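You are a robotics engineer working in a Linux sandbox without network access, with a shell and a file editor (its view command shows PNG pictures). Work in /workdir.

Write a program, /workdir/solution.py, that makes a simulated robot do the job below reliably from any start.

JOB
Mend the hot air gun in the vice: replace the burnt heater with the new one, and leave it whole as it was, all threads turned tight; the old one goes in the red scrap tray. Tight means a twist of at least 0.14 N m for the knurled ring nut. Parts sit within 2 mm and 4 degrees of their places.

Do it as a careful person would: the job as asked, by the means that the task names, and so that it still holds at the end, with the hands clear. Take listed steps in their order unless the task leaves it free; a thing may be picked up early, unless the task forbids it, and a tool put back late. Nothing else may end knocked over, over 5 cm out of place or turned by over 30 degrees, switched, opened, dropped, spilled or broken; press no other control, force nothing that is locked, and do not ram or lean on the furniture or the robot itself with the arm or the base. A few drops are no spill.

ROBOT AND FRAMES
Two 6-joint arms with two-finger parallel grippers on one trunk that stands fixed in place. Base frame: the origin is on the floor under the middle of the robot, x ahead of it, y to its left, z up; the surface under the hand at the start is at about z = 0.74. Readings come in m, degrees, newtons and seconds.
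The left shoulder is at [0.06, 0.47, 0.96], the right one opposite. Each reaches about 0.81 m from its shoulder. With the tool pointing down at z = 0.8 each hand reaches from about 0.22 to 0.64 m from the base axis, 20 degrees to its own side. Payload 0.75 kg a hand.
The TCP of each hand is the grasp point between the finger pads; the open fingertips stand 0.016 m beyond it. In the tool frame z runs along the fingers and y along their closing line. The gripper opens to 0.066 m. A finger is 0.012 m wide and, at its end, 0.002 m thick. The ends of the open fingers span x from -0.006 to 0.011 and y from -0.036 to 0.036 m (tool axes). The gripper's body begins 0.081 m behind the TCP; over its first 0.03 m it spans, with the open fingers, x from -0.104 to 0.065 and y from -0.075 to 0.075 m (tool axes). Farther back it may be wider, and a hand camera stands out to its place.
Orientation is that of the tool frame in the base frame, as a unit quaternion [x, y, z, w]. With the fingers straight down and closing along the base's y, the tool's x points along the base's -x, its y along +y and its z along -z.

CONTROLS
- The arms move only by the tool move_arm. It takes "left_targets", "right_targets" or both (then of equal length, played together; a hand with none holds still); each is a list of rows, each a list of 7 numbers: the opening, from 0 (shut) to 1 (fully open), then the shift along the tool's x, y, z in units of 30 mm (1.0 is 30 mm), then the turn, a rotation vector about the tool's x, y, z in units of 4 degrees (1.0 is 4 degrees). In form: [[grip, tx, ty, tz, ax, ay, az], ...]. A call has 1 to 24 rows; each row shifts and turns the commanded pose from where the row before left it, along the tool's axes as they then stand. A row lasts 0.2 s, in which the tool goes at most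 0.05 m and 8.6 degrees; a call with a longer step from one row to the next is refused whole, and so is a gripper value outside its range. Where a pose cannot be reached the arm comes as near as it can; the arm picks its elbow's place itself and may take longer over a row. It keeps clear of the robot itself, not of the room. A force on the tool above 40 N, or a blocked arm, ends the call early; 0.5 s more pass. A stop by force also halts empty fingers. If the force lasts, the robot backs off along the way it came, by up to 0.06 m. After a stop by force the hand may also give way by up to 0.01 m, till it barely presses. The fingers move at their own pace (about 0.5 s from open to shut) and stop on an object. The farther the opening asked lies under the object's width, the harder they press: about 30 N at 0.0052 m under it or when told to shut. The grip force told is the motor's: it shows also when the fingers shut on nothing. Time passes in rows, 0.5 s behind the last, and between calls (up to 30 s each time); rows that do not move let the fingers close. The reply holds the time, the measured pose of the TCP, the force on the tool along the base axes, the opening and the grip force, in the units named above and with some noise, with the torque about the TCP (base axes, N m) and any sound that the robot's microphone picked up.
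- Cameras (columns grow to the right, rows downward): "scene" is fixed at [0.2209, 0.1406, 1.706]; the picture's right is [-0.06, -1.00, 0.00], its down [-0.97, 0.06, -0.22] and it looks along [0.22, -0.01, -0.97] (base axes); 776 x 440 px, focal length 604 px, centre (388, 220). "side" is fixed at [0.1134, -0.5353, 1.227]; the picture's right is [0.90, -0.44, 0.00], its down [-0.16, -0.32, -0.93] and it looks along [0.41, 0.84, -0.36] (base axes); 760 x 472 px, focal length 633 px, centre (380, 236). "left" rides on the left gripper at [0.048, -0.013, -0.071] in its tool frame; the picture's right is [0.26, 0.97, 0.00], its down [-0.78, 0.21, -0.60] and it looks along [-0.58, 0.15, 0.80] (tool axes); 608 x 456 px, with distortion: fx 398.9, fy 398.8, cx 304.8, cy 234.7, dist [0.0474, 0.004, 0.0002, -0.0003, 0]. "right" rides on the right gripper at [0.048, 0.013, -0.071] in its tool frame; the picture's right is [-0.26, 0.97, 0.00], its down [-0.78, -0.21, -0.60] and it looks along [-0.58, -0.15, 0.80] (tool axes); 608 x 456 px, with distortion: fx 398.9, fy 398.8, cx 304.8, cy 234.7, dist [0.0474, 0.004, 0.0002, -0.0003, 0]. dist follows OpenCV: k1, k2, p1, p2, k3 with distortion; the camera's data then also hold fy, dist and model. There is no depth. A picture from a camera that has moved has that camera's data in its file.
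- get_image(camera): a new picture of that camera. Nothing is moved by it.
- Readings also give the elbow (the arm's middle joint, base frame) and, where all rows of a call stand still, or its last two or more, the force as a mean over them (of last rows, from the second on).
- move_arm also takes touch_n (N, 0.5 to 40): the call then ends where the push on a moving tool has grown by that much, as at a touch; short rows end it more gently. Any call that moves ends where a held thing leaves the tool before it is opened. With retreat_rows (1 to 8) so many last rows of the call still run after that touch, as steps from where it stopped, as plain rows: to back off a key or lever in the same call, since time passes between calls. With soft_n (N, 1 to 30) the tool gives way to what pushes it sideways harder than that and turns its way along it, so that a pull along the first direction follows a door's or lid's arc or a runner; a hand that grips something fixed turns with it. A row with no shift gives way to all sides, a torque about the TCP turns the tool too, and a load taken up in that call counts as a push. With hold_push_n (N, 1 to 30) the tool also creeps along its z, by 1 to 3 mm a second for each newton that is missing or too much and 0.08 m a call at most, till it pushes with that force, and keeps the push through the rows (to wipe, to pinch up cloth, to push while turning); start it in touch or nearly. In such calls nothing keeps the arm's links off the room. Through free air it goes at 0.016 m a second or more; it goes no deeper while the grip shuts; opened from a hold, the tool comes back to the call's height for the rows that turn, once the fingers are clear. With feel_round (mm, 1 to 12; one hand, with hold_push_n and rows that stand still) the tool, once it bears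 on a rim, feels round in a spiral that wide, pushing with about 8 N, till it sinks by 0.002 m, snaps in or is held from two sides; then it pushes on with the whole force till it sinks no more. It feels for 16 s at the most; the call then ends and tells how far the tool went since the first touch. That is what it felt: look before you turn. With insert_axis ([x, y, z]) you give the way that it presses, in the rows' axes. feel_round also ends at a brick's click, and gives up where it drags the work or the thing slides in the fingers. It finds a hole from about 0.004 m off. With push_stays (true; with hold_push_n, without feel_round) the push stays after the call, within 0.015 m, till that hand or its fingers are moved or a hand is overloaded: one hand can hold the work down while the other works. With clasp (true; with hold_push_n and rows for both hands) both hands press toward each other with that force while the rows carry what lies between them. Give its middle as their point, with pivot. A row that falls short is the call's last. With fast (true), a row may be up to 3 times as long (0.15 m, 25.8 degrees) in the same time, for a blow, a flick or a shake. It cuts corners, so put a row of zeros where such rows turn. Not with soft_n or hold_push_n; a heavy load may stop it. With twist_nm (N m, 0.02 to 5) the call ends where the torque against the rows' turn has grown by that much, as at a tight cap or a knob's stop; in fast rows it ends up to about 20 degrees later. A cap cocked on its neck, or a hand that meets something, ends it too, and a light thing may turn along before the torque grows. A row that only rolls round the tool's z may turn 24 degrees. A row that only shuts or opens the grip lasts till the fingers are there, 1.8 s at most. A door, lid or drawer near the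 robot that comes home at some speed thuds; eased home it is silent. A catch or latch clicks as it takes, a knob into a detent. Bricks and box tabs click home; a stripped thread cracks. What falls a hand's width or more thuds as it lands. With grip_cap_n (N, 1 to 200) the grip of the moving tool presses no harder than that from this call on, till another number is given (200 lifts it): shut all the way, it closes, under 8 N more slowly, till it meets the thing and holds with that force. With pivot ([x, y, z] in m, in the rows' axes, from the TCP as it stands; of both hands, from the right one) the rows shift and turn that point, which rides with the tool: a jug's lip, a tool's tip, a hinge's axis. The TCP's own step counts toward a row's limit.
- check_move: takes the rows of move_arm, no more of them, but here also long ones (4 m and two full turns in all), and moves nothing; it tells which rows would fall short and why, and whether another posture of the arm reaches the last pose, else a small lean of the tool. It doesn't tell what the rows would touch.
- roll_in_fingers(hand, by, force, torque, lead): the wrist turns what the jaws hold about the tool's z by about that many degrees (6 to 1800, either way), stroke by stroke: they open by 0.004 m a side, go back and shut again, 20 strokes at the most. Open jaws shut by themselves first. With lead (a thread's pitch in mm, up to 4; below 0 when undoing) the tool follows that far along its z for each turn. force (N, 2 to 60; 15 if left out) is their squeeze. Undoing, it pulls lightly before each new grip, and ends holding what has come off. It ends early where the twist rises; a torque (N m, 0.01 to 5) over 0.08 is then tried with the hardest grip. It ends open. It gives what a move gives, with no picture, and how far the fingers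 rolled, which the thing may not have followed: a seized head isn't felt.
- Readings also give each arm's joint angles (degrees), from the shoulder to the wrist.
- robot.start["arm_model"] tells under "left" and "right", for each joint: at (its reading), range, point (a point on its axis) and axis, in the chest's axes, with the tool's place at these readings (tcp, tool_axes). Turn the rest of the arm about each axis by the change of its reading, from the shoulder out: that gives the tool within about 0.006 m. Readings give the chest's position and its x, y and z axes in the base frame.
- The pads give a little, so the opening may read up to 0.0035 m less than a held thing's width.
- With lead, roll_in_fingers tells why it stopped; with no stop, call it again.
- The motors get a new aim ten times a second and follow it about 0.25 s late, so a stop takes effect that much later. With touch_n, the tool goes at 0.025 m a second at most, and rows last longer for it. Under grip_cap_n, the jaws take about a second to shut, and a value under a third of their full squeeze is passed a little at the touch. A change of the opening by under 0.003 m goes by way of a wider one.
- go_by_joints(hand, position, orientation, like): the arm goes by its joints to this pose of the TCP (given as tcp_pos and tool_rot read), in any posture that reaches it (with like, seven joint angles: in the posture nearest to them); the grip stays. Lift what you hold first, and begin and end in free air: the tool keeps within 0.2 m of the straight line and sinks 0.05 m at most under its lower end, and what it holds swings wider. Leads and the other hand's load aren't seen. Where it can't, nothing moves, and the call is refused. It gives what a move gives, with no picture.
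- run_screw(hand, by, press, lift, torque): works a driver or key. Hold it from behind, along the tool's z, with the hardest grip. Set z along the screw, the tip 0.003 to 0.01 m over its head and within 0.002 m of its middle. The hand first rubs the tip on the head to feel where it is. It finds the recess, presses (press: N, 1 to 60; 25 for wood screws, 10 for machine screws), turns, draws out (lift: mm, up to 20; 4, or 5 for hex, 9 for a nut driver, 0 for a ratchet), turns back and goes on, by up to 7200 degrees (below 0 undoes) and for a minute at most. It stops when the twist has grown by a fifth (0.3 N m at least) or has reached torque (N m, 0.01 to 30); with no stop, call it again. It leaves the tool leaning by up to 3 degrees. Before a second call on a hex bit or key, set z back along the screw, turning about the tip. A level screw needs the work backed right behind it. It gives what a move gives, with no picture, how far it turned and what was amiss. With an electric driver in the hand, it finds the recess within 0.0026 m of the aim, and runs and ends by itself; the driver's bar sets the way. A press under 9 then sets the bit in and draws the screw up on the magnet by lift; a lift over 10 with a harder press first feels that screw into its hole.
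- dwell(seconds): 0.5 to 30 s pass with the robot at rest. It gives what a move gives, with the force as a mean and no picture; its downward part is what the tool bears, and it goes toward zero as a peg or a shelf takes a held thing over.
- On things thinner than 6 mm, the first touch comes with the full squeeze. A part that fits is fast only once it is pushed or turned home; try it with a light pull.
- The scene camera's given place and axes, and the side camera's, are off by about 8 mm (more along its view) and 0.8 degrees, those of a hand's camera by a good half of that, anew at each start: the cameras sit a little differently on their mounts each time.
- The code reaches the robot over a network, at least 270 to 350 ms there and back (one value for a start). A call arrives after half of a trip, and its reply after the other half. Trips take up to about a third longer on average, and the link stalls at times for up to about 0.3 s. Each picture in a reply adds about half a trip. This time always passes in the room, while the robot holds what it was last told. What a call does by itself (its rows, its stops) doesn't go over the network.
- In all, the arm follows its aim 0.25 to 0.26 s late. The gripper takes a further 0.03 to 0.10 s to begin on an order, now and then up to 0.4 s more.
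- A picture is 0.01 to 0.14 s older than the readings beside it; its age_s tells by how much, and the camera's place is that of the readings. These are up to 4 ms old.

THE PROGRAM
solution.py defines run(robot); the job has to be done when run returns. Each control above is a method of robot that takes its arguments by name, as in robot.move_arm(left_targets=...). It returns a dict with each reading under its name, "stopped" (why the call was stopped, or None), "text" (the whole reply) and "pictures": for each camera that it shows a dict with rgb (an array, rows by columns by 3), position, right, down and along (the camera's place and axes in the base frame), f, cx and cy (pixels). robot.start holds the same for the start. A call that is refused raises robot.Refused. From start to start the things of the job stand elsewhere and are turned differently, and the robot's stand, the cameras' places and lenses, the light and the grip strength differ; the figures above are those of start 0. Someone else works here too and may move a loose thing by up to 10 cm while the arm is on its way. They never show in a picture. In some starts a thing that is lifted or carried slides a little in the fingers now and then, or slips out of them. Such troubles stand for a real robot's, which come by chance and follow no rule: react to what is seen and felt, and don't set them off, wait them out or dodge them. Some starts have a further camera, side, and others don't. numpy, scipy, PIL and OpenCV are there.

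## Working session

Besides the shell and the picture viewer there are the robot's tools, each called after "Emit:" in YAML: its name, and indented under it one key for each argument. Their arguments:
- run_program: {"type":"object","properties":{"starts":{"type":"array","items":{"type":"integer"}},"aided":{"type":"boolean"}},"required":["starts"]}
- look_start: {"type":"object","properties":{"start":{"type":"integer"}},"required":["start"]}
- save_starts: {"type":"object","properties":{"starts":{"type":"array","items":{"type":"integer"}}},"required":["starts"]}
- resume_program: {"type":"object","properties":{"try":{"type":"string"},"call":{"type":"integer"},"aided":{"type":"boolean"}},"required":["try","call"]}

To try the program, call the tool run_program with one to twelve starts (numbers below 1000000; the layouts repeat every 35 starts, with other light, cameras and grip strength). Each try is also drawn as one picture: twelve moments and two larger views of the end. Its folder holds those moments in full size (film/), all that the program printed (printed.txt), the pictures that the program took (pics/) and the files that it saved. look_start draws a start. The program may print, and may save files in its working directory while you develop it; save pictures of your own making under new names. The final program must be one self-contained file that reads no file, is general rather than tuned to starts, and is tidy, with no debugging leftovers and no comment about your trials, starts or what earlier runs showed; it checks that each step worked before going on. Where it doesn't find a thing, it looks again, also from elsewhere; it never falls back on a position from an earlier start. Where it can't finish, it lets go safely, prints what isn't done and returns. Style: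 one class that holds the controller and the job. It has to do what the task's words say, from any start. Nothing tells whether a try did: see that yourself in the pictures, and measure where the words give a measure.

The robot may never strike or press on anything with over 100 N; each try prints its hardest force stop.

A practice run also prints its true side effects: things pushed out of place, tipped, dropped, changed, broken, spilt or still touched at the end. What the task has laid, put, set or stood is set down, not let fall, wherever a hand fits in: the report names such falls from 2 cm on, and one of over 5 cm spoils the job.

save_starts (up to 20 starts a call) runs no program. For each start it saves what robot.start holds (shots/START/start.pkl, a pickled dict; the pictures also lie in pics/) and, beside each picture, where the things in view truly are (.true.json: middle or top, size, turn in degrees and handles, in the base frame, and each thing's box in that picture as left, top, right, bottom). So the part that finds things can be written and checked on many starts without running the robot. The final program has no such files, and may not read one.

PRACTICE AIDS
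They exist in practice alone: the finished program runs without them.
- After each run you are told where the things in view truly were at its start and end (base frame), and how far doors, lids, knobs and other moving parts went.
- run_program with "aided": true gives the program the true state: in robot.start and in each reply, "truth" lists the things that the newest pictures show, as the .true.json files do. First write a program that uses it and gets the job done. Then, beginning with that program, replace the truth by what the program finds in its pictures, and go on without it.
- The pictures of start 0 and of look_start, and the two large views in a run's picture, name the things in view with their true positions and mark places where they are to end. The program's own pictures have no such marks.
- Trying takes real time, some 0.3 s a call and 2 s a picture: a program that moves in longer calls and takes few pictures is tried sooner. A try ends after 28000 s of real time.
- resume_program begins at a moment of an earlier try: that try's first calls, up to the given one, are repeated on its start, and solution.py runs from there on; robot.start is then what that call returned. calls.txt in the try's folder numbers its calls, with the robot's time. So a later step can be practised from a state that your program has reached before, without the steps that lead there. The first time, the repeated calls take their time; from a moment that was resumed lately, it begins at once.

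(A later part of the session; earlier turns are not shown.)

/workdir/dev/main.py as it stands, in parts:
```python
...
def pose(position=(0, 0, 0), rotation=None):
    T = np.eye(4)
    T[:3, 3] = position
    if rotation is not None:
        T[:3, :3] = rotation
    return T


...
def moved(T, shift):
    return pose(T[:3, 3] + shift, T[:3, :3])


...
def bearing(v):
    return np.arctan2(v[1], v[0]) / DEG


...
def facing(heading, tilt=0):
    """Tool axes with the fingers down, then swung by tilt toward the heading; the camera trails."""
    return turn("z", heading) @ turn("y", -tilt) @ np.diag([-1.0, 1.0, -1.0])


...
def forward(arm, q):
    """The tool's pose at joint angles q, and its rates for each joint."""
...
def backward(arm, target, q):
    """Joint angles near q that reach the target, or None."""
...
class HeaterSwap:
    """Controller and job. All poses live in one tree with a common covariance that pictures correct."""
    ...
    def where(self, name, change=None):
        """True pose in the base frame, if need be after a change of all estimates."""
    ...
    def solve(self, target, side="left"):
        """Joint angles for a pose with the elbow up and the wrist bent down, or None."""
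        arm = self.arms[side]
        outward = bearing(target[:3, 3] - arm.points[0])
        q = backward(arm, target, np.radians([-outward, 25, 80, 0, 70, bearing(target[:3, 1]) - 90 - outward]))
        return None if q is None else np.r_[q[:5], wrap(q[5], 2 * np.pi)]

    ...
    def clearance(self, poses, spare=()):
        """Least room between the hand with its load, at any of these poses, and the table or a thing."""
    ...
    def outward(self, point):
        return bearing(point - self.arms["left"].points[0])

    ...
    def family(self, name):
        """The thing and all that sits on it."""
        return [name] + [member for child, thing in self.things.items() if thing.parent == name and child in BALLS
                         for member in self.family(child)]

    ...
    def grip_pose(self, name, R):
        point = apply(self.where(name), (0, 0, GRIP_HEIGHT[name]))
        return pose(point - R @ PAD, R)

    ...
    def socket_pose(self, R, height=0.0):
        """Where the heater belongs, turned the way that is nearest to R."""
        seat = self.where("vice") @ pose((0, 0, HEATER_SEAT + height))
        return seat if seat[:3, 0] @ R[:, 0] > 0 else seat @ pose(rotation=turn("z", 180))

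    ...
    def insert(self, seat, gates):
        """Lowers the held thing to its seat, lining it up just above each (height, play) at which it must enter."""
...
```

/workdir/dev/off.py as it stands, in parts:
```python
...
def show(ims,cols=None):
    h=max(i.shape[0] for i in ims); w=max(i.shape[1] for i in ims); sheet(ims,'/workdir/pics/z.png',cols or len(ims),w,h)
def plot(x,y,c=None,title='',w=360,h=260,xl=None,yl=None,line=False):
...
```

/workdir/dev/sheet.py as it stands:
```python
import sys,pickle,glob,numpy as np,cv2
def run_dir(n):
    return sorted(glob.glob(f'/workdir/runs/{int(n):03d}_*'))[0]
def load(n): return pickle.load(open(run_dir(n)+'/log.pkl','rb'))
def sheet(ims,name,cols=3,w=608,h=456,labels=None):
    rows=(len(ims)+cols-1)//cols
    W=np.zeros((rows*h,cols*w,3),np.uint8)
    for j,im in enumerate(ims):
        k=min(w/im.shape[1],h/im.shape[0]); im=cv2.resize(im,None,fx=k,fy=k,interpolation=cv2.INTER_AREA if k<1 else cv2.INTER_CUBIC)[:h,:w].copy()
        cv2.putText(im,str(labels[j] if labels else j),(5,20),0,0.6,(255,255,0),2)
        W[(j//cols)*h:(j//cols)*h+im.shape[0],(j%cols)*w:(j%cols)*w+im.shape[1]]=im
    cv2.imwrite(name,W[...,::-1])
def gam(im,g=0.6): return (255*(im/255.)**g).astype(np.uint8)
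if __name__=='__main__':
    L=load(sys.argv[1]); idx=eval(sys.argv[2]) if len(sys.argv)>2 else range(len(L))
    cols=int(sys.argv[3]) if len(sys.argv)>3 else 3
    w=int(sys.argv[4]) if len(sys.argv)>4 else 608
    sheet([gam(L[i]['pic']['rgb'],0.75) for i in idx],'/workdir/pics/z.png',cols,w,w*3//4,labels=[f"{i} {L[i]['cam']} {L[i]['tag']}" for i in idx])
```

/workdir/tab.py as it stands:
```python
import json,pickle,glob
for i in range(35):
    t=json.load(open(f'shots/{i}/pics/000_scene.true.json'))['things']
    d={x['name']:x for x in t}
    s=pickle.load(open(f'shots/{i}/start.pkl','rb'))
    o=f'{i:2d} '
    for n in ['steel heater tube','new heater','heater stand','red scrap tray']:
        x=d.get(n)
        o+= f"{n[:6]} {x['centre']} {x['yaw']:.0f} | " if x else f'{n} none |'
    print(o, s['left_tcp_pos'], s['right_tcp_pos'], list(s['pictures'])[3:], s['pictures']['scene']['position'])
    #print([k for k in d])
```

```bash
cd /workdir; cat src/80_job.py; cat dev/debug.py; cat dev/nud.py dev/lg.sh dev/show.py dev/off.py
```

```text
    # ------------------------------------------------------------ finding the things

    def overview(self):
        self.travel(pose((0.3, 0.47, 1.0), facing(0)))
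        return self.picture("scene")

    def vantage(self, point, distance, swing=0):
        """A hand pose from which its camera sees the point between the fingers, from that far."""
        R = facing(self.outward(point) + swing)
        eye = apply(self.mount, distance * unit(np.array([0.05, -0.1, 1])))
        return self.drawn_in(pose(point - R @ eye, R))

    def family(self, name):
        """The thing and all that sits on it."""
        return [name] + [member for child, thing in self.things.items() if thing.parent == name and child in BALLS
                         for member in self.family(child)]

    def survey(self):
        self.drive(self.solve(pose((0.27, -0.35, 1.05), facing(0)), "right"), side="right")
        self.go(pose((0.3, 0.47, 1.0), facing(0)))
        view = self.picture("scene")
        for name in ("vice", "stand", "tray"):
            if not self.search(view, name):
                raise GiveUp(f"the {name} was not found")
        self.define("tube", "vice", pose((0, 0, TUBE_SEAT)), 0.4, 0.3)
        self.define("nut", "vice", pose((0, 0, NUT_SEAT)), (0.3, 0.3, 0.7), 0.3)
        self.define("new", "stand", pose((0, 0, STAND_SEAT)), 0.4, (0.5, 0.5, 2))
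        self.travel(self.vantage(apply(self.where("vice"), (0, 0, 0.05)), 0.3))
        for gap in (0.014, 0.035, 0.066):
            self.set_gap(gap)
            view = self.picture()
            self.see(view, "finger a", "finger b")
        self.see(view, *self.family("vice"))
        self.see(view, "tray")
        self.travel(self.vantage(apply(self.where("vice"), (0, 0, 0.07)), 0.18))
        self.see(self.picture(), *self.family("vice"))

    # ------------------------------------------------------------ the ring nut

    def nut_pose(self, wrist=0):
        """Fingertips on the upper half of the nut, with the last joint at about that angle."""
        point = apply(self.where("nut"), (0, 0, NUT_HEIGHT + 0.0085))
        out = self.outward(point)
        for tilt in range(12):
            T = pose(point, facing(out, tilt) @ turn("z", -wrist))
            if self.reachable(T, 14):
                return T
        raise GiveUp("the nut is out of reach")

    def roll(self, degrees, pace=20, **options):
        """Turns the hand about its own axis; above 0 is anticlockwise from above."""
        n = int(abs(degrees) / pace) + 1
        return self.play([self.aims["left"] @ pose(rotation=turn("z", -degrees * k / n)) for k in range(1, n + 1)],
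                         **options)

    def wrist(self):
        return self.joints()[5] / DEG

    def reach_nut(self):
        T = self.nut_pose()
        before = self.drawn_in(moved(T, 0.05 * T[:3, 0] + 0.03 * UP))
        self.set_gap(0.066)
        self.travel(before)
        self.see(self.picture(), *self.family("vice"))
        self.go(moved(self.nut_pose(), 0.008 * UP), pace=0.01)
        self.see(self.picture(), *self.family("vice"))
        self.go(self.nut_pose(), pace=0.005)

    def pinch_nut(self, wrist, force):
        self.set_gap(0.05)
        self.roll(wrist - self.wrist())
        self.see(self.picture(), *self.family("vice"))
        self.go(self.nut_pose(wrist), 1.5 * MM, pace=0.005)
        self.set_gap(0, grip_cap_n=force)
        if not 0.031 < self.gap() < 0.038:
            raise GiveUp("the fingers did not close on the nut")

    def undo_nut(self):
        self.reach_nut()
        for stroke in range(8):
            self.pinch_nut(-160, 25)
            self.roll(320)
            nut = self.things["nut"]
            nut.pose[2, 3] = min(nut.pose[2, 3] + PITCH * 320 / 360, NUT_FREE)
            if nut.pose[2, 3] >= NUT_FREE and self.comes_up():
                break
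        else:
            raise GiveUp("the nut did not come off its thread")
        self.set_gap(0.055)
        self.roll(-self.wrist())

    def comes_up(self):
        """Pulls lightly, notes whether the hand rose, and goes back."""
        start, q = self.where("hand"), self.q
        self.drive(backward(self.arms["left"], moved(self.reading(), 0.008 * UP), q), pace=0.002)
        rise = self.where("hand")[2, 3] - start[2, 3]
        self.drive(q, pace=0.002)
        return rise > 0.005

    # ------------------------------------------------------------ taking and setting down

    def grip_pose(self, name, R):
        point = apply(self.where(name), (0, 0, GRIP_HEIGHT[name]))
        return pose(point - R @ PAD, R)

    def choose_grip(self, name, lift, also=lambda T: []):
        """The least tilted way to hold an upright thing that is in reach and leaves room."""
        out = self.outward(self.where(name)[:3, 3])
        ways = sorted(((swing, tilt) for swing in range(-60, 61, 15) for tilt in range(0, 61, 5)),
                      key=lambda way: way[1] + abs(way[0]) / 4)
        for swing, tilt in ways:
            T = self.grip_pose(name, facing(out + swing, tilt))
            poses = [T, moved(T, lift * UP), moved(T, -0.04 * T[:3, 2])]
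            if all(map(self.reachable, poses + also(T))) and self.clearance(poses, self.family(name)) > 0.012:
                return T[:3, :3]
        raise GiveUp(f"there is no way to reach the {name}")

    def root(self, name):
        parent = self.things[name].parent
        return name if parent is None else self.root(parent)

    def take(self, name, lift, also=lambda T: []):
        R = self.choose_grip(name, lift, also)
        self.set_gap(0.05)
        self.travel(self.drawn_in(moved(self.grip_pose(name, R), -0.05 * R[:, 2])))
        self.see(self.picture(), *self.family(self.root(name)))
        self.go(self.grip_pose(name, R), pace=0.01)
        self.see(self.picture(), *self.family(self.root(name)))
        self.go(self.grip_pose(name, R), 1 * MM, pace=0.004)
        self.set_gap(0, grip_cap_n=30)
        if not abs(self.gap() - WIDTH[name]) < 0.003:
            raise GiveUp(f"the fingers did not close on the {name}")
        held = inv(self.where("hand")) @ self.where(name)
        held[1, 3] = 0
        self.define(name, "hand", held, 1.2, 2)
        self.held = name
        if name == "tube":
            self.define("nut", "tube", pose((0, 0, NUT_SEAT - TUBE_SEAT)), 0.4, 0.5)
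        self.go(moved(self.where("hand"), lift * UP), pace=0.004)
        self.see(self.picture(), *self.family(name))

    def bringing(self, goal):
        """The hand's pose that brings the held thing to the goal."""
        return goal @ inv(self.things[self.held].pose)

    def upright(self, position, heading):
        """The held thing upright at a position, turned so that the hand has that heading."""
        R = self.where(self.held)[:3, :3]
        level = aligning(R[:, 2], UP)
        now = bearing(level @ self.where("hand")[:3, 1]) - 90
        return pose(position, turn("z", heading - now) @ level @ R)

    def release(self, parent=None, gap=0.045):
        name, T = self.held, self.where(self.held)
        self.set_gap(gap)
        self.held = None
        self.define(name, parent, inv(self.where(parent)) @ T, 1.5, 1.5)

    def park_tube(self):
        self.define("nut", "tube", inv(self.where("tube")) @ self.where("nut"), 0.5, 1)
        self.take("tube", 0.075)
        self.define("old", "vice", pose((0, 0, HEATER_SEAT)), 0.5, (1, 1, 3))
        spot = apply(self.where("vice"), (-0.11, 0.13, 0))
        heading = self.outward(spot)
        self.travel(self.bringing(self.upright(spot + 0.03 * UP, heading)))
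        self.see(self.picture(), *self.family("tube"))
        self.go(self.bringing(self.upright(spot - 0.002 * UP, heading)), pace=0.004)
        self.release()
        T = self.where("tube")
        self.define("tube", None, pose((*T[:2, 3], TABLE)), (2, 2, 0.3), 0.5)
        self.define("nut", "tube", np.eye(4), 0.4, 0.5)
        self.see(self.picture(), *self.family("tube"))
        self.go(moved(self.where("hand"), 0.07 * UP), pace=0.015)

    def scrap_old(self):
        self.take("old", 0.03)
        tray = self.where("tray")
        along = tray[:3, 1] * -np.sign(tray[1, 1])
        R = turn("z", bearing(along)) @ turn("y", -50) @ turn("z", -bearing(along))
        goal = self.upright(apply(tray, (0, 0, 0.007)) + 0.03 * along, bearing(along))
        goal[:3, :3] = R @ goal[:3, :3]
        self.travel(self.bringing(moved(goal, 0.05 * UP)))
        view = self.picture()
        self.see(view, "old")
        self.see(view, "tray", "vice")
        self.go(self.bringing(goal), pace=0.006)
        self.picture()
        self.release(gap=0.035)
        del self.things["old"]
        self.go(moved(self.where("hand"), 0.06 * UP), pace=0.015)
        self.picture()

    def socket_pose(self, R, height=0.0):
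        """Where the heater belongs, turned the way that is nearest to R."""
        seat = self.where("vice") @ pose((0, 0, HEATER_SEAT + height))
        return seat if seat[:3, 0] @ R[:, 0] > 0 else seat @ pose(rotation=turn("z", 180))

    def take_new(self):
        self.set_gap(0.066)
        self.travel(self.vantage(apply(self.where("stand"), (0, 0, 0.03)), 0.22))
        self.see(self.picture(), *self.family("stand"))
        start = self.where("new")
        self.take("new", 0.03, lambda T: [self.socket_pose(start[:3, :3], h) @ inv(start) @ T for h in (0, 0.04)])

    def watch(self):
        view = self.picture()
        self.see(view, *self.family(self.held))
        self.see(view, *self.family("vice"))

    def guide(self, seat, height, tolerance, stride):
        """Steers the held thing over its seat by the camera as it sinks to a height. Tells whether it got there."""
        lowest, idle = np.inf, 0
        while True:
            self.watch()
            off = self.where(self.held)[:3, 3] - seat()[:3, 3]
            above = off[2] - height
            idle = 0 if above < lowest - 0.5 * MM else idle + 1
            lowest = min(lowest, above)
            if idle > 8 or above < 1.2 * MM and np.linalg.norm(off[:2]) < tolerance:
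                return above < 1.2 * MM
            self.nudge(moved(self.bringing(seat()), off[2] * UP), np.clip(above, 0, stride))

    def insert(self, seat, gates):
        """Lowers the held thing to its seat, lining it up just above each (height, play) at which it must enter."""
        self.travel(self.bringing(moved(seat(), (gates[0][0] + 0.02) * UP)))
        self.watch()
        for dither in np.array([(0, 0, 0), (0, 0, 0), (1, 0, 0), (-1, 0, 0), (0, 1, 0), (0, -1, 0)]) * 0.7 * MM:
            height = self.where(self.held)[2, 3] - seat()[2, 3]
            ahead = [gate for gate in gates if gate[0] < height + 0.003] or gates[-1:]
            self.go(self.bringing(moved(seat(), dither + (ahead[0][0] + 0.008) * UP)), pace=0.004)
            stages = [(level + 0.003, play, 0.007) for level, play in ahead] + [(0, 0.003, 0.003)]
            if all(self.guide(lambda: moved(seat(), dither), *stage) for stage in stages):
                return
        raise GiveUp(f"the {self.held} did not go into its seat")

    def push_home(self):
        self.play([moved(self.aims["left"], (self.reading()[2, 3] - depth - self.aims["left"][2, 3]) * UP)
                   for depth in (0.006, 0.008, 0.01, 0.012, 0.014, 0.014, 0.014, 0.009, 0.004, 0)])

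    def seat_new(self):
        R = self.where("new")[:3, :3]
        self.insert(lambda: self.socket_pose(R), [(0.007, 0.5 * MM)])
        self.push_home()
        self.release("vice")
        self.see(self.picture(), *self.family("vice"))
        self.back_off()

    def back_off(self):
        hand = self.where("hand")
        self.go(self.drawn_in(moved(hand, -0.05 * hand[:3, 2])), pace=0.012)

    def refit_tube(self):
        self.take("tube", 0.03, lambda T: [self.over_gun(T, h) for h in (0, 0.085)])
        R = self.upright(np.zeros(3), self.outward(self.where("vice")[:3, 3]))[:3, :3]
        self.insert(lambda: pose(apply(self.where("vice"), (0, 0, TUBE_SEAT)), R), [(0.0625, 1.2 * MM), (0.0085, 0.6 * MM)])
        self.push_home()
        self.release("vice")
        self.define("nut", "vice", pose((0, 0, NUT_FREE)), (0.4, 0.4, 1.5), 1)
        self.see(self.picture(), *self.family("vice"))

    def over_gun(self, T, height):
        """The hand's pose over the gun, facing outward, if it holds the tube as it would at T."""
        seat, tube = apply(self.where("vice"), (0, 0, TUBE_SEAT + height)), self.where("tube")
        R = turn("z", self.outward(seat) - bearing(T[:3, 1]) + 90)
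        return pose(seat, R @ tube[:3, :3]) @ inv(tube) @ T

    STEPS = ("survey", "undo_nut", "park_tube", "scrap_old", "take_new", "seat_new", "refit_tube")
import sys,os,pickle,time,traceback; sys.path.insert(0,'/workdir/dev')
from main import *
np.set_printoptions(suppress=True,precision=1,linewidth=200)
SC=np.r_[[1000]*3,[1/DEG]*3]
TN={'tube':'steel heater tube','nut':'knurled ring nut','new':'new heater','old':'burnt heater','stand':'heater stand','tray':'red scrap tray'}
MID={'tube':.043,'nut':.0075,'new':.033,'old':.033,'stand':.013,'tray':.014}
def fmt(v): return '['+' '.join(f'{x:.1f}' for x in v)+']'
class Proxy:
    def __init__(s,r,owner): s._r=r; s._o=owner; s.start=r.start; s.Refused=getattr(r,'Refused',Exception)
    def __getattr__(s,n):
        f=getattr(s._r,n)
        def g(**k):
            r=f(**k); o=s._o; o.n+=1
            if n=='get_image': o.raw=r['pictures'][k['camera']]; o.truth={t['name']:t for t in r.get('truth') or []}; o.npic+=1
            else:
                o.moves.append((o.n,n,dict(o.aims),{k:v for k,v in r.items() if k.startswith('left') or k in('clock','stopped')}))
                e=[l for l in r['text'].split('\n') if l and not l.startswith(('right','chest','left','clock','stops so far','stopped in'))]
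                if r['stopped'] or e: o.log('  !!',r['stopped'],e)
            return r
        return g
class Dbg(HeaterSwap):
    def __init__(s,robot):
        s.moves=[]; s.drives=[]; s.n=0; s.npic=0; s.truth={}; s.f=open('log.txt','w'); s.im=None
        s.robot=Proxy(robot,s)
        if 'arm_model' in robot.start and robot.start.get('clock',1)==0: super().__init__(s.robot)
    def log(s,*a): print(s.n,*a,file=s.f,flush=True)
    def snap(s): return {k:v for k,v in s.__dict__.items() if k not in('robot','f','raw','im','state','moves','drives')}|{'state':{k:v for k,v in s.state.items() if k not in('pictures','truth')}}
    def check(s,name): pickle.dump(s.snap(),open(f'ck_{name}.pkl','wb')); s.log('=====',name,'t',s.state['clock'])
    def restore(s,path): s.__dict__.update(pickle.load(open(path,'rb')))
    def picture(s,camera='left'):
        v=super().picture(camera); os.makedirs('v',exist_ok=True)
        pickle.dump((s.snap(),s.raw,camera),open(f'v/{s.n}.pkl','wb'))
        s.im=(255*(s.raw['rgb']/255.)**0.7).astype(np.uint8); s.tag=s.n; cv2.imwrite(f'v/{s.n}.jpg',s.im[...,::-1]); return v
    def draw(s,view,names,change=None,bad=False):
        for n,m in s.outlines(view,names,change).items():
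            px,nn=edge_normals(view,m,s.in_view(view,n,change)); d,w=choose_edges(*edge_offers(view,px,nn,3),1.2)
            for p,ww in zip(np.round(px).astype(int),w): s.im[p[1]:p[1]+2,p[0]:p[0]+2]=(255,0,0) if bad else (0,255,0) if ww>.4 else (255,0,255)
        cv2.imwrite(f'v/{s.tag}.jpg',s.im[...,::-1])
    def fit(s,view,names,**k):
        s.lastfit=f=super().fit(view,names,**k); return f
    def terr(s,names):
        o=[]
        for n in names:
            t=s.truth.get(TN.get(n))
            if t and 'centre' in t:
                T=s.where(n); o.append(f"{n}{fmt((apply(T,(0,0,MID[n]))-t['centre'])*1000)}"+(f"y{wrap(bearing(T[:3,0])-90-t['yaw'],180):.0f}" if n in('new','old','stand','tray') else '')+f" t{np.degrees(np.arccos(min(1,T[2,2]))):.1f}/{t['tilt']}")
        return ' '.join(o)
    def see(s,view,*names,**k):
        ok=super().see(view,*names,**k); f=s.lastfit
        s.draw(view,names,None if ok else getattr(f,'change',None),not ok)
        s.log('see','OK' if ok else 'FAIL',f'{f.score:.2f} n{getattr(f,"count",0)} s{getattr(f,"strain",0):.0f}',' '.join(f'{n}:{v:.2f}' for n,v in f.scores.items()),
              'M'+fmt(unstep(inv(s.mount)@s.things['left'].pose)*SC) if 'finger a' in names else 'D'+fmt(s.offsets/DEG)+fmt(s.things['hand'].pose[:3,3]*1000),s.terr(names),
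              'H'+fmt(unstep(pose(rotation=np.diag([-1.,1,-1]))@s.things[s.held].pose)[:3]*1000) if s.held in names else '')
        del s.lastfit; return ok
    def search(s,view,name,*a,**k):
        ok=super().search(view,name,*a,**k); s.log('search',name,ok,fmt(s.where(name)[:3,3]*1000) if ok else '',s.terr([name]) if ok else '')
        if ok: s.draw(view,[name])
        return ok
    def go(s,T,tolerance=None,*a,**k):
        t=s.state['clock']; r=super().go(T,tolerance,*a,**k); H=s.where('hand')
        s.log('  go',fmt(T[:3,3]*1000),f'h{bearing(T[:3,1])-90:.0f} t{np.degrees(np.arccos(min(1,-T[2,2]))):.0f} err',fmt((H[:3,3]-T[:3,3])*1000),f'{np.linalg.norm(unspin(H[:3,:3].T@T[:3,:3]))/DEG:.1f}',f"{s.state['clock']-t:.0f}s F",fmt(s.state['left_wrist_force']),'' if r else 'STOP'); return r
    def drive(s,last,pace=0.03,side='left'):
        q=s.q; r=super().drive(last,pace,side)
        if side=='left': s.drives.append((s.n,q,last,s.q,s.held,pace))
        return r
    def nudge(s,T,sink=0,*a,**k):
        e0=s.where('hand')[:3,3]-T[:3,3]; z=s.reading()[2,3]
        r=super().nudge(T,sink,*a,**k); s.log('    nudge',fmt(e0*1000),'->',fmt((s.where('hand')[:3,3]-T[:3,3])*1000),f"aimz {(s.aims['left'][2,3]-s.reading()[2,3])*1000:.1f} F",fmt(s.state['left_wrist_force']),
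            'rel'+fmt(apply(inv(s.where('vice')),s.where(s.held)[:3,3])*1000) if s.held else ''); return r
    def set_gap(s,m,**k):
        r=super().set_gap(m,**k)
        if m==0: s.log('  grip',s.gap(),s.state['left_grasp_force'])
        return r
def play(robot,resume=None,steps=None,cls=Dbg):
    J=cls(robot); todo=list(J.STEPS)
    if resume:
        import glob
        J.restore(glob.glob(f'/workdir/runs/{resume[0]}/ck_{resume[1]}.pkl')[0]); todo=todo[todo.index(resume[1]):] if resume[1] in todo else []
    try:
        for name in steps or todo:
            if callable(name): name(J)
            else: J.check(name); getattr(J,name)()
        J.check('end')
    except Exception: J.log(traceback.format_exc()); print(traceback.format_exc()[-600:])
    pickle.dump((J.moves,J.drives,J.arms['left']),open('moves.pkl','wb'))
    return J
import sys,re
for l in open(f'/workdir/runs/{sys.argv[1]}/log.txt'):
    try: n=int(l.split()[0])
    except: continue
    if int(sys.argv[2])<=n<=int(sys.argv[3]):
        if 'nudge' in l and 'rel' in l:
            m=re.search(r'aimz (\S+) F \[(\S+) (\S+) (\S+)\] rel\[(.*)\]',l); print(f'{n}:[{m[5]}]a{float(m[1]):.0f}f{float(m[4]):.0f}',end=' ')
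        elif '!!' in l: print(l.split('!!')[1].strip()[:60],end=' ')
        elif '  go' in l: print(f'\n{n} go',l.split('go')[1].split(' F')[0].strip(),end=' ')
print()
#!/bin/bash
# lg.sh run from to [regex]
awk -v a=$2 -v b=$3 '$1>=a && $1<=b' runs/$1/log.txt | grep -E "${4:-.}" | sed 's/  */ /g' | cut -c1-${5:-170}
import sys,glob,cv2; sys.path.insert(0,'/workdir/dev')
from sheet import sheet
d=sorted(glob.glob(f'/workdir/runs/{sys.argv[1]}*'))[0]; have=sorted(int(f.split('/')[-1][:-4]) for f in glob.glob(d+'/v/*.jpg'))
idx=[]
for a in sys.argv[2].split(','):
    lo,hi=(a.split('-')*2)[:2]; idx+=[i for i in have if int(lo)<=i<=int(hi)]
cols=int(sys.argv[3]) if len(sys.argv)>3 else 3; w=int(sys.argv[4]) if len(sys.argv)>4 else 500
sheet([cv2.imread(f'{d}/v/{i}.jpg')[...,::-1] for i in idx],'/workdir/pics/z.png',cols,w,w*3//4,labels=idx)
# offline helpers
import sys,glob,pickle; sys.path.insert(0,'/workdir/dev')
from debug import *
from sheet import sheet
def state(run,n):
    d=sorted(glob.glob(f'/workdir/runs/{run}*'))[0]
    snap,raw,cam=pickle.load(open(f'{d}/v/{n}.pkl','rb'))
    J=HeaterSwap.__new__(HeaterSwap); J.__dict__.update(snap); J.raw=raw
    return J,make_view(raw,cam)
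def zoom(J,view,names,box=None,k=3,change=None,g=0.7,dots=True):
    x0,y0,x1,y1=box or (0,0,*view.size)
    im=(255*(J.raw['rgb'][y0:y1,x0:x1]/255.)**g).astype(np.uint8); im=cv2.resize(im,None,fx=k,fy=k,interpolation=cv2.INTER_CUBIC)
    if dots:
      for n,m in J.outlines(view,names,change,spacing=5).items():
        px,nn=edge_normals(view,m,J.in_view(view,n,change)); d,w=choose_edges(*edge_offers(view,px,nn,3),1.2)
        for p,ww in zip((px-[x0,y0]+.5)*k-.5,w): cv2.circle(im,tuple(np.round(p).astype(int)),1,(0,255,0) if ww>.4 else (255,0,255),-1)
    return im
def show(ims,cols=None):
    h=max(i.shape[0] for i in ims); w=max(i.shape[1] for i in ims); sheet(ims,'/workdir/pics/z.png',cols or len(ims),w,h)
def plot(x,y,c=None,title='',w=360,h=260,xl=None,yl=None,line=False):
    im=np.full((h,w,3),255,np.uint8); x=np.asarray(x,float); y=np.asarray(y,float)
    xl=xl or (x.min(),x.max()+1e-9); yl=yl or (y.min(),y.max()+1e-9)
    X=lambda v:int(35+(v-xl[0])/(xl[1]-xl[0])*(w-45)); Y=lambda v:int(h-18-(v-yl[0])/(yl[1]-yl[0])*(h-40))
    for lim,ax in((xl,0),(yl,1)):
        s=10**np.floor(np.log10((lim[1]-lim[0])/3)); s*=[k for k in(1,2,5,10) if (lim[1]-lim[0])/(s*k)<8][0]
        for v in np.arange(np.ceil(lim[0]/s),np.floor(lim[1]/s)+1)*s:
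            col=(120,)*3 if abs(v)<1e-9 else (220,)*3
            if ax==0: cv2.line(im,(X(v),20),(X(v),h-18),col); cv2.putText(im,f'{v:g}',(X(v)-8,h-4),0,.35,(0,0,0))
            else: cv2.line(im,(35,Y(v)),(w-10,Y(v)),col); cv2.putText(im,f'{v:g}',(0,Y(v)+4),0,.35,(0,0,0))
    c=np.arange(len(x)) if c is None else np.asarray(c,float); cs=cv2.applyColorMap(((c-c.min())/(np.ptp(c)+1e-9)*255).astype(np.uint8),cv2.COLORMAP_JET)[:,0,::-1]
    for i,(a,b,k) in enumerate(zip(x,y,cs)):
        cv2.circle(im,(X(a),Y(b)),2,tuple(map(int,k)),-1)
        if line and i: cv2.line(im,(X(x[i-1]),Y(y[i-1])),(X(a),Y(b)),(150,150,150))
    cv2.putText(im,title,(60,14),0,.45,(0,0,0)); return im
```

View /workdir/start0/pics/000_side.png

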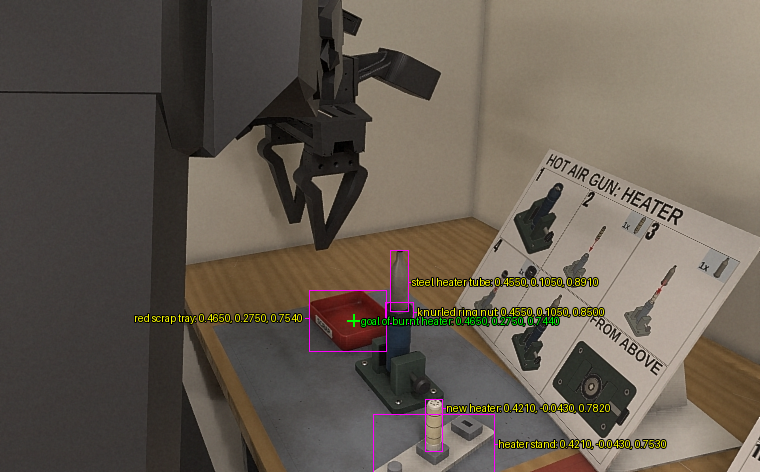

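```bash
cd /workdir; ls runs | tail -12; ls runs/021_start0; python3 tab.py | head -40; nproc
```

```text
015_start8
016_start0
017_start0
018_start0
019_start0
020_start0
021_start0
021_start14
021_start17
021_start24
021_start4
021_start8
calls.txt
ck_caps.pkl
ck_end.pkl
ck_exp.pkl
ck_park_tube.pkl
ck_refit_tube.pkl
ck_scrap_old.pkl
ck_seat_new.pkl
ck_survey.pkl
ck_take_new.pkl
ck_undo_nut.pkl
film
film.png
log.txt
moves.pkl
pics
printed.txt
solution.py
v
 0 steel  [0.455, 0.105, 0.891] -90 | new he [0.421, -0.043, 0.782] -74 | heater [0.421, -0.043, 0.753] -74 | red sc [0.465, 0.275, 0.754] -87 |  [0.3828, 0.326, 1.0833] [0.2841, -0.0573, 1.0529] ['side'] [0.2209 0.1406 1.706 ]
 1 steel  [0.505, 0.155, 0.891] -90 | new he [0.46, -0.002, 0.782] -75 | heater [0.46, -0.002, 0.753] -75 | red sc [0.515, 0.325, 0.754] -87 |  [0.3688, 0.2797, 1.0543] [0.3471, -0.07, 1.0276] ['side'] [0.2317 0.0389 1.7422]
 2 steel  [0.405, 0.155, 0.891] -90 | new he [0.412, 0.004, 0.782] -90 | heater [0.412, 0.004, 0.753] -90 | red sc [0.415, 0.325, 0.754] -87 |  [0.3574, 0.4036, 1.0749] [0.2896, -0.0067, 1.0275] ['side'] [0.1199 0.2668 1.7004]
 3 steel  [0.455, 0.105, 0.891] -90 | new he [0.446, -0.063, 0.782] -89 | heater [0.446, -0.063, 0.753] -89 | red sc [0.465, 0.275, 0.754] -87 |  [0.2988, 0.191, 1.101] [0.2795, -0.0764, 1.0879] ['side'] [ 0.2062 -0.0581  1.6595]
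 4 steel  [0.405, 0.155, 0.891] -90 | new he [0.382, 0.01, 0.782] -124 | heater [0.382, 0.01, 0.753] -124 | red sc [0.415, 0.325, 0.754] -87 |  [0.3551, 0.2952, 1.0869] [0.2895, 0.0173, 1.0272] ['side'] [0.0477 0.1111 1.6955]
 5 steel  [0.505, 0.155, 0.891] -90 | new he [0.47, 0.02, 0.782] -115 | heater [0.47, 0.02, 0.753] -115 | red sc [0.515, 0.325, 0.754] -87 |  [0.3296, 0.3246, 1.0748] [0.29, 0.0004, 1.0271] ['side'] [0.2188 0.2297 1.7023]
 6 steel  [0.405, 0.155, 0.891] -90 | new he [0.382, -0.013, 0.782] -71 | heater [0.382, -0.013, 0.753] -71 | red sc [0.415, 0.325, 0.754] -87 |  [0.2871, 0.3043, 1.1608] [0.2894, -0.0031, 1.0273] ['side'] [0.5649 0.1037 1.6954]
 7 steel  [0.455, 0.105, 0.891] -90 | new he [0.415, -0.047, 0.782] -103 | heater [0.415, -0.047, 0.753] -103 | red sc [0.465, 0.275, 0.754] -87 |  [0.3471, 0.2969, 1.094] [0.3531, -0.0252, 1.0279] ['side'] [0.1772 0.0716 1.7382]
 8 steel  [0.455, 0.105, 0.891] -90 | new he [0.354, -0.021, 0.782] -90 | heater [0.354, -0.021, 0.753] -90 | red sc [0.465, 0.275, 0.754] -87 |  [0.324, 0.2645, 1.1148] [0.2893, -0.0198, 1.0594] ['side'] [0.2036 0.221  1.7462]
 9 steel  [0.455, 0.105, 0.891] -90 | new he [0.406, -0.074, 0.782] -87 | heater [0.406, -0.074, 0.753] -87 | red sc [0.465, 0.275, 0.754] -87 |  [0.3007, 0.1872, 1.0788] [0.2833, -0.0634, 1.0832] ['side'] [ 0.1627 -0.131   1.7199]
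10 steel  [0.405, 0.105, 0.891] -90 | new he [0.325, -0.03, 0.782] -124 | heater [0.325, -0.03, 0.753] -124 | red sc [0.415, 0.275, 0.754] -87 |  [0.2927, 0.1997, 1.1399] [0.3524, -0.0297, 1.0267] ['side'] [ 0.2126 -0.0419  1.6928]
11 steel  [0.455, 0.105, 0.891] -90 | new he [0.498, -0.026, 0.782] -91 | heater [0.498, -0.026, 0.753] -91 | red sc [0.465, 0.275, 0.754] -87 |  [0.3728, 0.3087, 1.0745] [0.3445, -0.0837, 1.0287] ['side'] [ 0.2154 -0.0757  1.6786]
12 steel  [0.405, 0.105, 0.891] -90 | new he [0.312, -0.032, 0.782] -124 | heater [0.312, -0.032, 0.753] -124 | red sc [0.415, 0.275, 0.754] -87 |  [0.3892, 0.3279, 1.0762] [0.3502, -0.0535, 1.0281] ['side'] [0.2067 0.0744 1.7809]
13 steel  [0.455, 0.105, 0.891] -90 | new he [0.448, -0.049, 0.782] -85 | heater [0.448, -0.049, 0.753] -85 | red sc [0.465, 0.275, 0.754] -87 |  [0.2836, 0.2131, 1.1186] [0.2882, -0.0349, 1.0784] ['side'] [0.1908 0.0668 1.7388]
14 steel  [0.505, 0.105, 0.891] -90 | new he [0.477, -0.049, 0.782] -89 | heater [0.477, -0.049, 0.753] -89 | red scrap tray none | [0.279, 0.2195, 1.1594] [0.3414, -0.0928, 1.0278] ['side'] [0.1584 0.0857 1.6596]
15 steel  [0.455, 0.105, 0.891] -90 | new he [0.438, -0.047, 0.782] -58 | heater [0.438, -0.047, 0.753] -58 | red sc [0.465, 0.275, 0.754] -87 |  [0.3866, 0.3428, 1.061] [0.2841, -0.0596, 1.0737] ['side'] [0.364  0.2077 1.7035]
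16 steel  [0.455, 0.105, 0.891] -90 | new he [0.357, -0.054, 0.782] -122 | heater [0.357, -0.054, 0.753] -122 | red sc [0.465, 0.275, 0.754] -87 |  [0.3271, 0.261, 1.0911] [0.3533, -0.0259, 1.0264] ['side'] [0.517  0.1548 1.7905]
17 steel  [0.455, 0.105, 0.891] -90 | new he [0.56, -0.063, 0.782] -77 | heater [0.56, -0.063, 0.753] -77 | red sc [0.465, 0.275, 0.754] -87 |  [0.2779, 0.2203, 1.1351] [0.3514, -0.0458, 1.027] ['side'] [0.3484 0.3123 2.0751]
18 steel  [0.405, 0.155, 0.891] -90 | new he [0.357, 0.038, 0.782] -79 | heater [0.357, 0.038, 0.753] -79 | red sc [0.415, 0.325, 0.754] -87 |  [0.31, 0.282, 1.1513] [0.2895, -0.0081, 1.0275] ['side'] [0.092  0.1648 1.6733]
19 steel  [0.405, 0.105, 0.891] -90 | new he [0.33, 0.001, 0.782] -122 | heater [0.33, 0.001, 0.753] -122 | red sc [0.415, 0.275, 0.754] -87 |  [0.3492, 0.3134, 1.1321] [0.3536, -0.0159, 1.0268] ['side'] [0.2368 0.1479 1.734 ]
20 steel  [0.455, 0.105, 0.891] -90 | new he [0.395, -0.067, 0.782] -79 | heater [0.395, -0.067, 0.753] -79 | red sc [0.465, 0.275, 0.754] -87 |  [0.3223, 0.2669, 1.1204] [0.3422, -0.0889, 1.0284] ['side'] [0.1283 0.1139 1.6773]
21 steel  [0.455, 0.155, 0.891] -90 | new he [0.375, 0.029, 0.782] -91 | heater [0.375, 0.029, 0.753] -91 | red sc [0.465, 0.325, 0.754] -87 |  [0.3647, 0.3192, 1.0838] [0.2899, 0.0105, 1.027] ['side'] [0.1302 0.244  1.7061]
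22 steel  [0.405, 0.205, 0.891] -90 | new he [0.375, 0.037, 0.782] -103 | heater [0.375, 0.037, 0.753] -103 | red sc [0.415, 0.375, 0.754] -87 |  [0.2779, 0.3981, 1.1289] [0.2896, -0.0029, 1.0274] ['side'] [0.098  0.2435 1.6828]
23 steel  [0.505, 0.155, 0.891] -90 | new he [0.45, 0.011, 0.782] -69 | heater [0.45, 0.011, 0.753] -69 | red sc [0.515, 0.325, 0.754] -87 |  [0.3311, 0.2561, 1.1156] [0.2897, -0.0055, 1.0267] ['side'] [ 0.3851 -0.1241  1.6949]
24 steel  [0.505, 0.105, 0.891] -90 | new he [0.405, 0.032, 0.782] -112 | heater [0.405, 0.032, 0.753] -112 | red sc [0.515, 0.275, 0.754] -87 |  [0.2919, 0.2011, 1.118] [0.2857, -0.0482, 1.07] ['side'] [ 0.2672 -0.0082  1.7444]
25 steel  [0.455, 0.105, 0.891] -90 | new he [0.432, -0.039, 0.782] -100 | heater [0.432, -0.039, 0.753] -100 | red sc [0.465, 0.275, 0.754] -87 |  [0.3575, 0.218, 1.0533] [0.3442, -0.0837, 1.0279] ['side'] [0.2737 0.0559 1.7185]
26 steel  [0.505, 0.155, 0.891] -90 | new he [0.439, 0.015, 0.782] -123 | heater [0.439, 0.015, 0.753] -123 | red sc [0.515, 0.325, 0.754] -87 |  [0.2893, 0.2052, 1.1176] [0.2895, -0.0058, 1.0274] ['side'] [0.0237 0.0855 2.0359]
27 steel  [0.455, 0.105, 0.891] -90 | new he [0.44, -0.081, 0.782] -89 | heater [0.44, -0.081, 0.753] -89 | red sc [0.465, 0.275, 0.754] -87 |  [0.2861, 0.2094, 1.1293] [0.28, -0.0757, 1.0671] ['side'] [0.2348 0.2412 1.6785]
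28 steel  [0.455, 0.105, 0.891] -90 | new he [0.365, -0.065, 0.782] -81 | heater [0.365, -0.065, 0.753] -81 | red sc [0.465, 0.275, 0.754] -87 |  [0.3041, 0.1819, 1.0897] [0.3431, -0.087, 1.0281] ['side'] [ 0.1968 -0.1334  1.7304]
29 steel  [0.405, 0.105, 0.891] -90 | new he [0.348, -0.009, 0.782] -116 | heater [0.348, -0.009, 0.753] -116 | red sc [0.415, 0.275, 0.754] -87 |  [0.3077, 0.2837, 1.1484] [0.3514, -0.0422, 1.0265] ['side'] [-0.0486  0.0821  2.0085]
30 steel  [0.455, 0.105, 0.891] -90 | new he [0.46, 0.001, 0.782] -98 | heater [0.46, 0.001, 0.753] -98 | red sc [0.465, 0.275, 0.754] -87 |  [0.3093, 0.2817, 1.1592] [0.3447, -0.0782, 1.0282] ['side'] [0.2201 0.0307 1.7102]
31 steel  [0.455, 0.105, 0.891] -90 | new he [0.476, -0.017, 0.782] -85 | heater [0.476, -0.017, 0.753] -85 | red sc [0.465, 0.275, 0.754] -87 |  [0.2803, 0.2174, 1.1371] [0.2867, -0.0469, 1.0795] ['side'] [0.121  0.0579 2.0327]
32 steel  [0.405, 0.105, 0.891] -90 | new he [0.393, -0.015, 0.782] -69 | heater [0.393, -0.015, 0.753] -69 | red sc [0.415, 0.275, 0.754] -87 |  [0.3022, 0.2904, 1.1433] [0.2895, -0.0211, 1.06] ['side'] [0.1945 0.1682 1.6982]
33 steel  [0.405, 0.105, 0.891] -90 | new he [0.353, -0.026, 0.782] -112 | heater [0.353, -0.026, 0.753] -112 | red sc [0.415, 0.275, 0.754] -87 |  [0.2915, 0.2017, 1.1133] [0.3449, -0.0798, 1.0281] ['side'] [0.1    0.0727 1.7319]
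34 steel  [0.455, 0.105, 0.891] -90 | new he [0.372, -0.031, 0.782] -86 | heater [0.372, -0.031, 0.753] -86 | red sc [0.465, 0.275, 0.754] -87 |  [0.344, 0.2874, 1.0811] [0.3513, -0.0479, 1.0276] ['side'] [0.2262 0.0388 1.712 ]
2
```

```bash
cd /workdir; cat > /tmp/r17.py <<'E'
import sys; sys.path.insert(0,'/workdir/dev')
from off import *
import glob
d='/workdir/runs/021_start17'
J=HeaterSwap.__new__(HeaterSwap); J.__dict__.update(pickle.load(open(d+'/ck_take_new.pkl','rb')))
arm=J.arms['left']
print(np.degrees(arm.limits).round()); print(np.degrees(arm.zero).round(1)); print((arm.points*1000).round(), arm.axes.round(2), arm.tool[:3,3]*1000)
print('offsets',J.offsets/DEG)
new=J.where('new'); print(new[:3,3]*1000, bearing(new[:3,0]), bearing(J.where('vice')[:3,0]))
out=J.outward(new[:3,3])
for sw in (0,10,20):
  for tilt in range(30,75,5):
    T=J.grip_pose('new',facing(out+sw,tilt)); q=J.solve(T)
    G=J.socket_pose(new[:3,:3])@inv(new)@T; g=J.solve(G); g2=J.solve(moved(G,0.04*UP))
    f=lambda q: None if q is None else np.degrees(q).round().astype(int)
    print(sw,tilt,f(q),f(g),f(g2),round(J.clearance([T],J.family('new'))*1000))
E
python3 /tmp/r17.py
```

```text
[[-175.  175.]
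 [-104.   70.]
 [   2.  178.]
 [-175.  175.]
 [-105.  126.]
 [-175.  175.]]
[ 48.9  -3.3  79.5   0.  104.4  48.8]
[[  60.  470.  912.]
 [  60.  470.  960.]
 [  88.  438. 1263.]
 [ 216.  292. 1311.]
 [ 279.  219. 1335.]
 [ 279.  220. 1230.]] [[ 0.   0.  -1. ]
 [ 0.8  0.7  0. ]
 [ 0.8  0.7  0. ]
 [-0.6  0.7 -0.2]
 [ 0.8  0.7 -0. ]
 [ 0.  -0.   1. ]] [ 277.9  220.3 1135.1]
offsets [-0.2  0.1 -0.6  1.1 -2.8 -2.2]
[567.9 -69.8 748.6] 12.52812407827513 -0.4501661625059302
0 30 None [ 39  26  90  18  36 -33] [ 39  23  87  15  42 -30] 19
0 35 None [ 38  25  95  25  30 -40] [ 38  22  92  21  35 -36] 19
0 40 None [ 37  24  99  37  24 -52] [ 37  20  96  30  29 -44] 19
0 45 [47 72 27  0 36  0] [ 37  23 103  56  19 -71] [ 37  19 100  43  24 -57] 19
0 50 [47 68 39  0 23  0] [ 36  23 106  80  18 -95] [ 36  19 104  62  20 -77] 15
0 55 [47 66 46  0 13  0] [  35   23  109  104   20 -119] [  35   19  107   86   20 -100] 0
0 60 [47 65 51  0  4  0] [  35   24  112  121   25 -136] [  35   19  110  107   22 -121] -16
0 65 [47 65 54  0 -4  0] [  34   25  114  131   31 -147] [  34   20  113  122   27 -137] -19
0 70 [ 47  66  56   0 -12   0] [  34   27  115  138   38 -155] [  34   21  115  132   34 -147] -20
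10 30 None [ 41  26  92   8  33 -14] [ 41  23  88   7  40 -13] 19
10 35 None [ 41  24  96  12  25 -18] [ 41  21  93  10  32 -16] 19
10 40 None [ 40  23 101  20  18 -26] [ 40  19  98  15  24 -21] 19
10 45 [ 49  75  23 -14  39  20] [ 40  22 105  39  11 -45] [ 40  18 102  25  17 -31] 19
10 50 [ 49  69  36 -22  27  27] [ 40  22 108  87   8 -94] [ 40  17 106  48  10 -54] 9
10 55 [ 50  67  44 -35  18  41] [  39   22  111  134   12 -140] [  39   17  110   99    8 -105] -6
10 60 [ 50  66  49 -62  13  68] [  39   23  114  151   19 -157] [  39   18  113  137   13 -143] -19
10 65 [  50   66   52 -101   12  107] [  39   24  116  158   27 -165] [  39   19  115  151   21 -158] -20
10 70 [  50   66   55 -129   16  135] [  39   26  118  162   35 -169] [  39   20  117  158   29 -164] -20
20 30 None [43 26 92 -3 33  6] [43 22 89 -3 39  5] 19
20 35 None [43 24 97 -5 25  7] [43 20 94 -4 31  6] 19
20 40 None [ 43  23 101  -8  17  11] [43 19 98 -6 23  8] 19
20 45 None [ 44  22 105 -18   9  21] [ 44  18 103 -10  15  13] 19
20 50 [ 52  74  27 -33  37  44] [ 44  22 109 -94   3  96] [ 44  17 106 -25   7  27] 15
20 55 [ 52  70  37 -46  29  58] [  44   22  112 -159    9  162] [  44   17  110 -120    4  123] 11
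20 60 [ 53  69  42 -64  25  75] [ 44  23 114  12 -17  -9] [  44   17  113 -161   11  163] 8
20 65 [ 53  69  46 -84  24  95] [ 44  24 117   9 -26  -6] [ 44  18 116  12 -19  -9] -3
20 70 [  53   69   48 -102   25  113] [ 44  26 118   7 -34  -5] [ 44  20 118   9 -28  -6] -15
```

```bash
cd /workdir; cat > /tmp/kp.py <<'E'
import sys; sys.path.insert(0,'/workdir/dev')
from off import *
ims=[]
np.set_printoptions(precision=2)
for run in ('021_start0','021_start14','021_start8'):
    moves,drives,arm=pickle.load(open(f'/workdir/runs/{run}/moves.pkl','rb'))
    D=[];TQ=[]
    for n,name,aims,st in moves:
        if name!='move_arm' or st['stopped']: continue
        T=pose(st['left_tcp_pos'],Rotation.from_quat(st['left_tool_rot']).as_matrix())
        q=backward(arm,T,np.radians(st['left_joint angles'])[arm.used])
        if q is None: continue
        a=backward(arm,aims['left'],q)
        if a is None or abs(a-q).max()>0.1: continue
        Jm=forward(arm,q)[1]
        D.append((a-q)/DEG); TQ.append(Jm.T@np.r_[st['left_wrist_force'],st['left_wrist_torque']])
    D=np.array(D);TQ=np.array(TQ)
    print(run,len(D),[np.polyfit(D[:,j]*DEG,TQ[:,j],1).round(2) for j in range(6)])
    if run!='021_start8': ims+=[plot(D[:,j],TQ[:,j],title=f'{run} j{j+1}',w=300,h=220) for j in range(6)]
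show(ims,6)
E
python3 /tmp/kp.py
```

```text
021_start0 314 [array([-122.88,    0.06]), array([-68.25,  -0.27]), array([-16.85,   0.12]), array([-22.96,   0.16]), array([-30.16,   0.43]), array([-9.21, -0.01])]
021_start14 245 [array([-82.46,   0.01]), array([-35.01,  -0.83]), array([-64.73,   0.31]), array([-17.32,  -0.09]), array([-15.77,   0.  ]), array([-5.61,  0.01])]
021_start8 296 [array([-133.05,   -0.26]), array([32.14, -0.05]), array([-154.42,    1.43]), array([-36.69,   0.09]), array([-73.22,   0.21]), array([-8.56, -0.04])]
```

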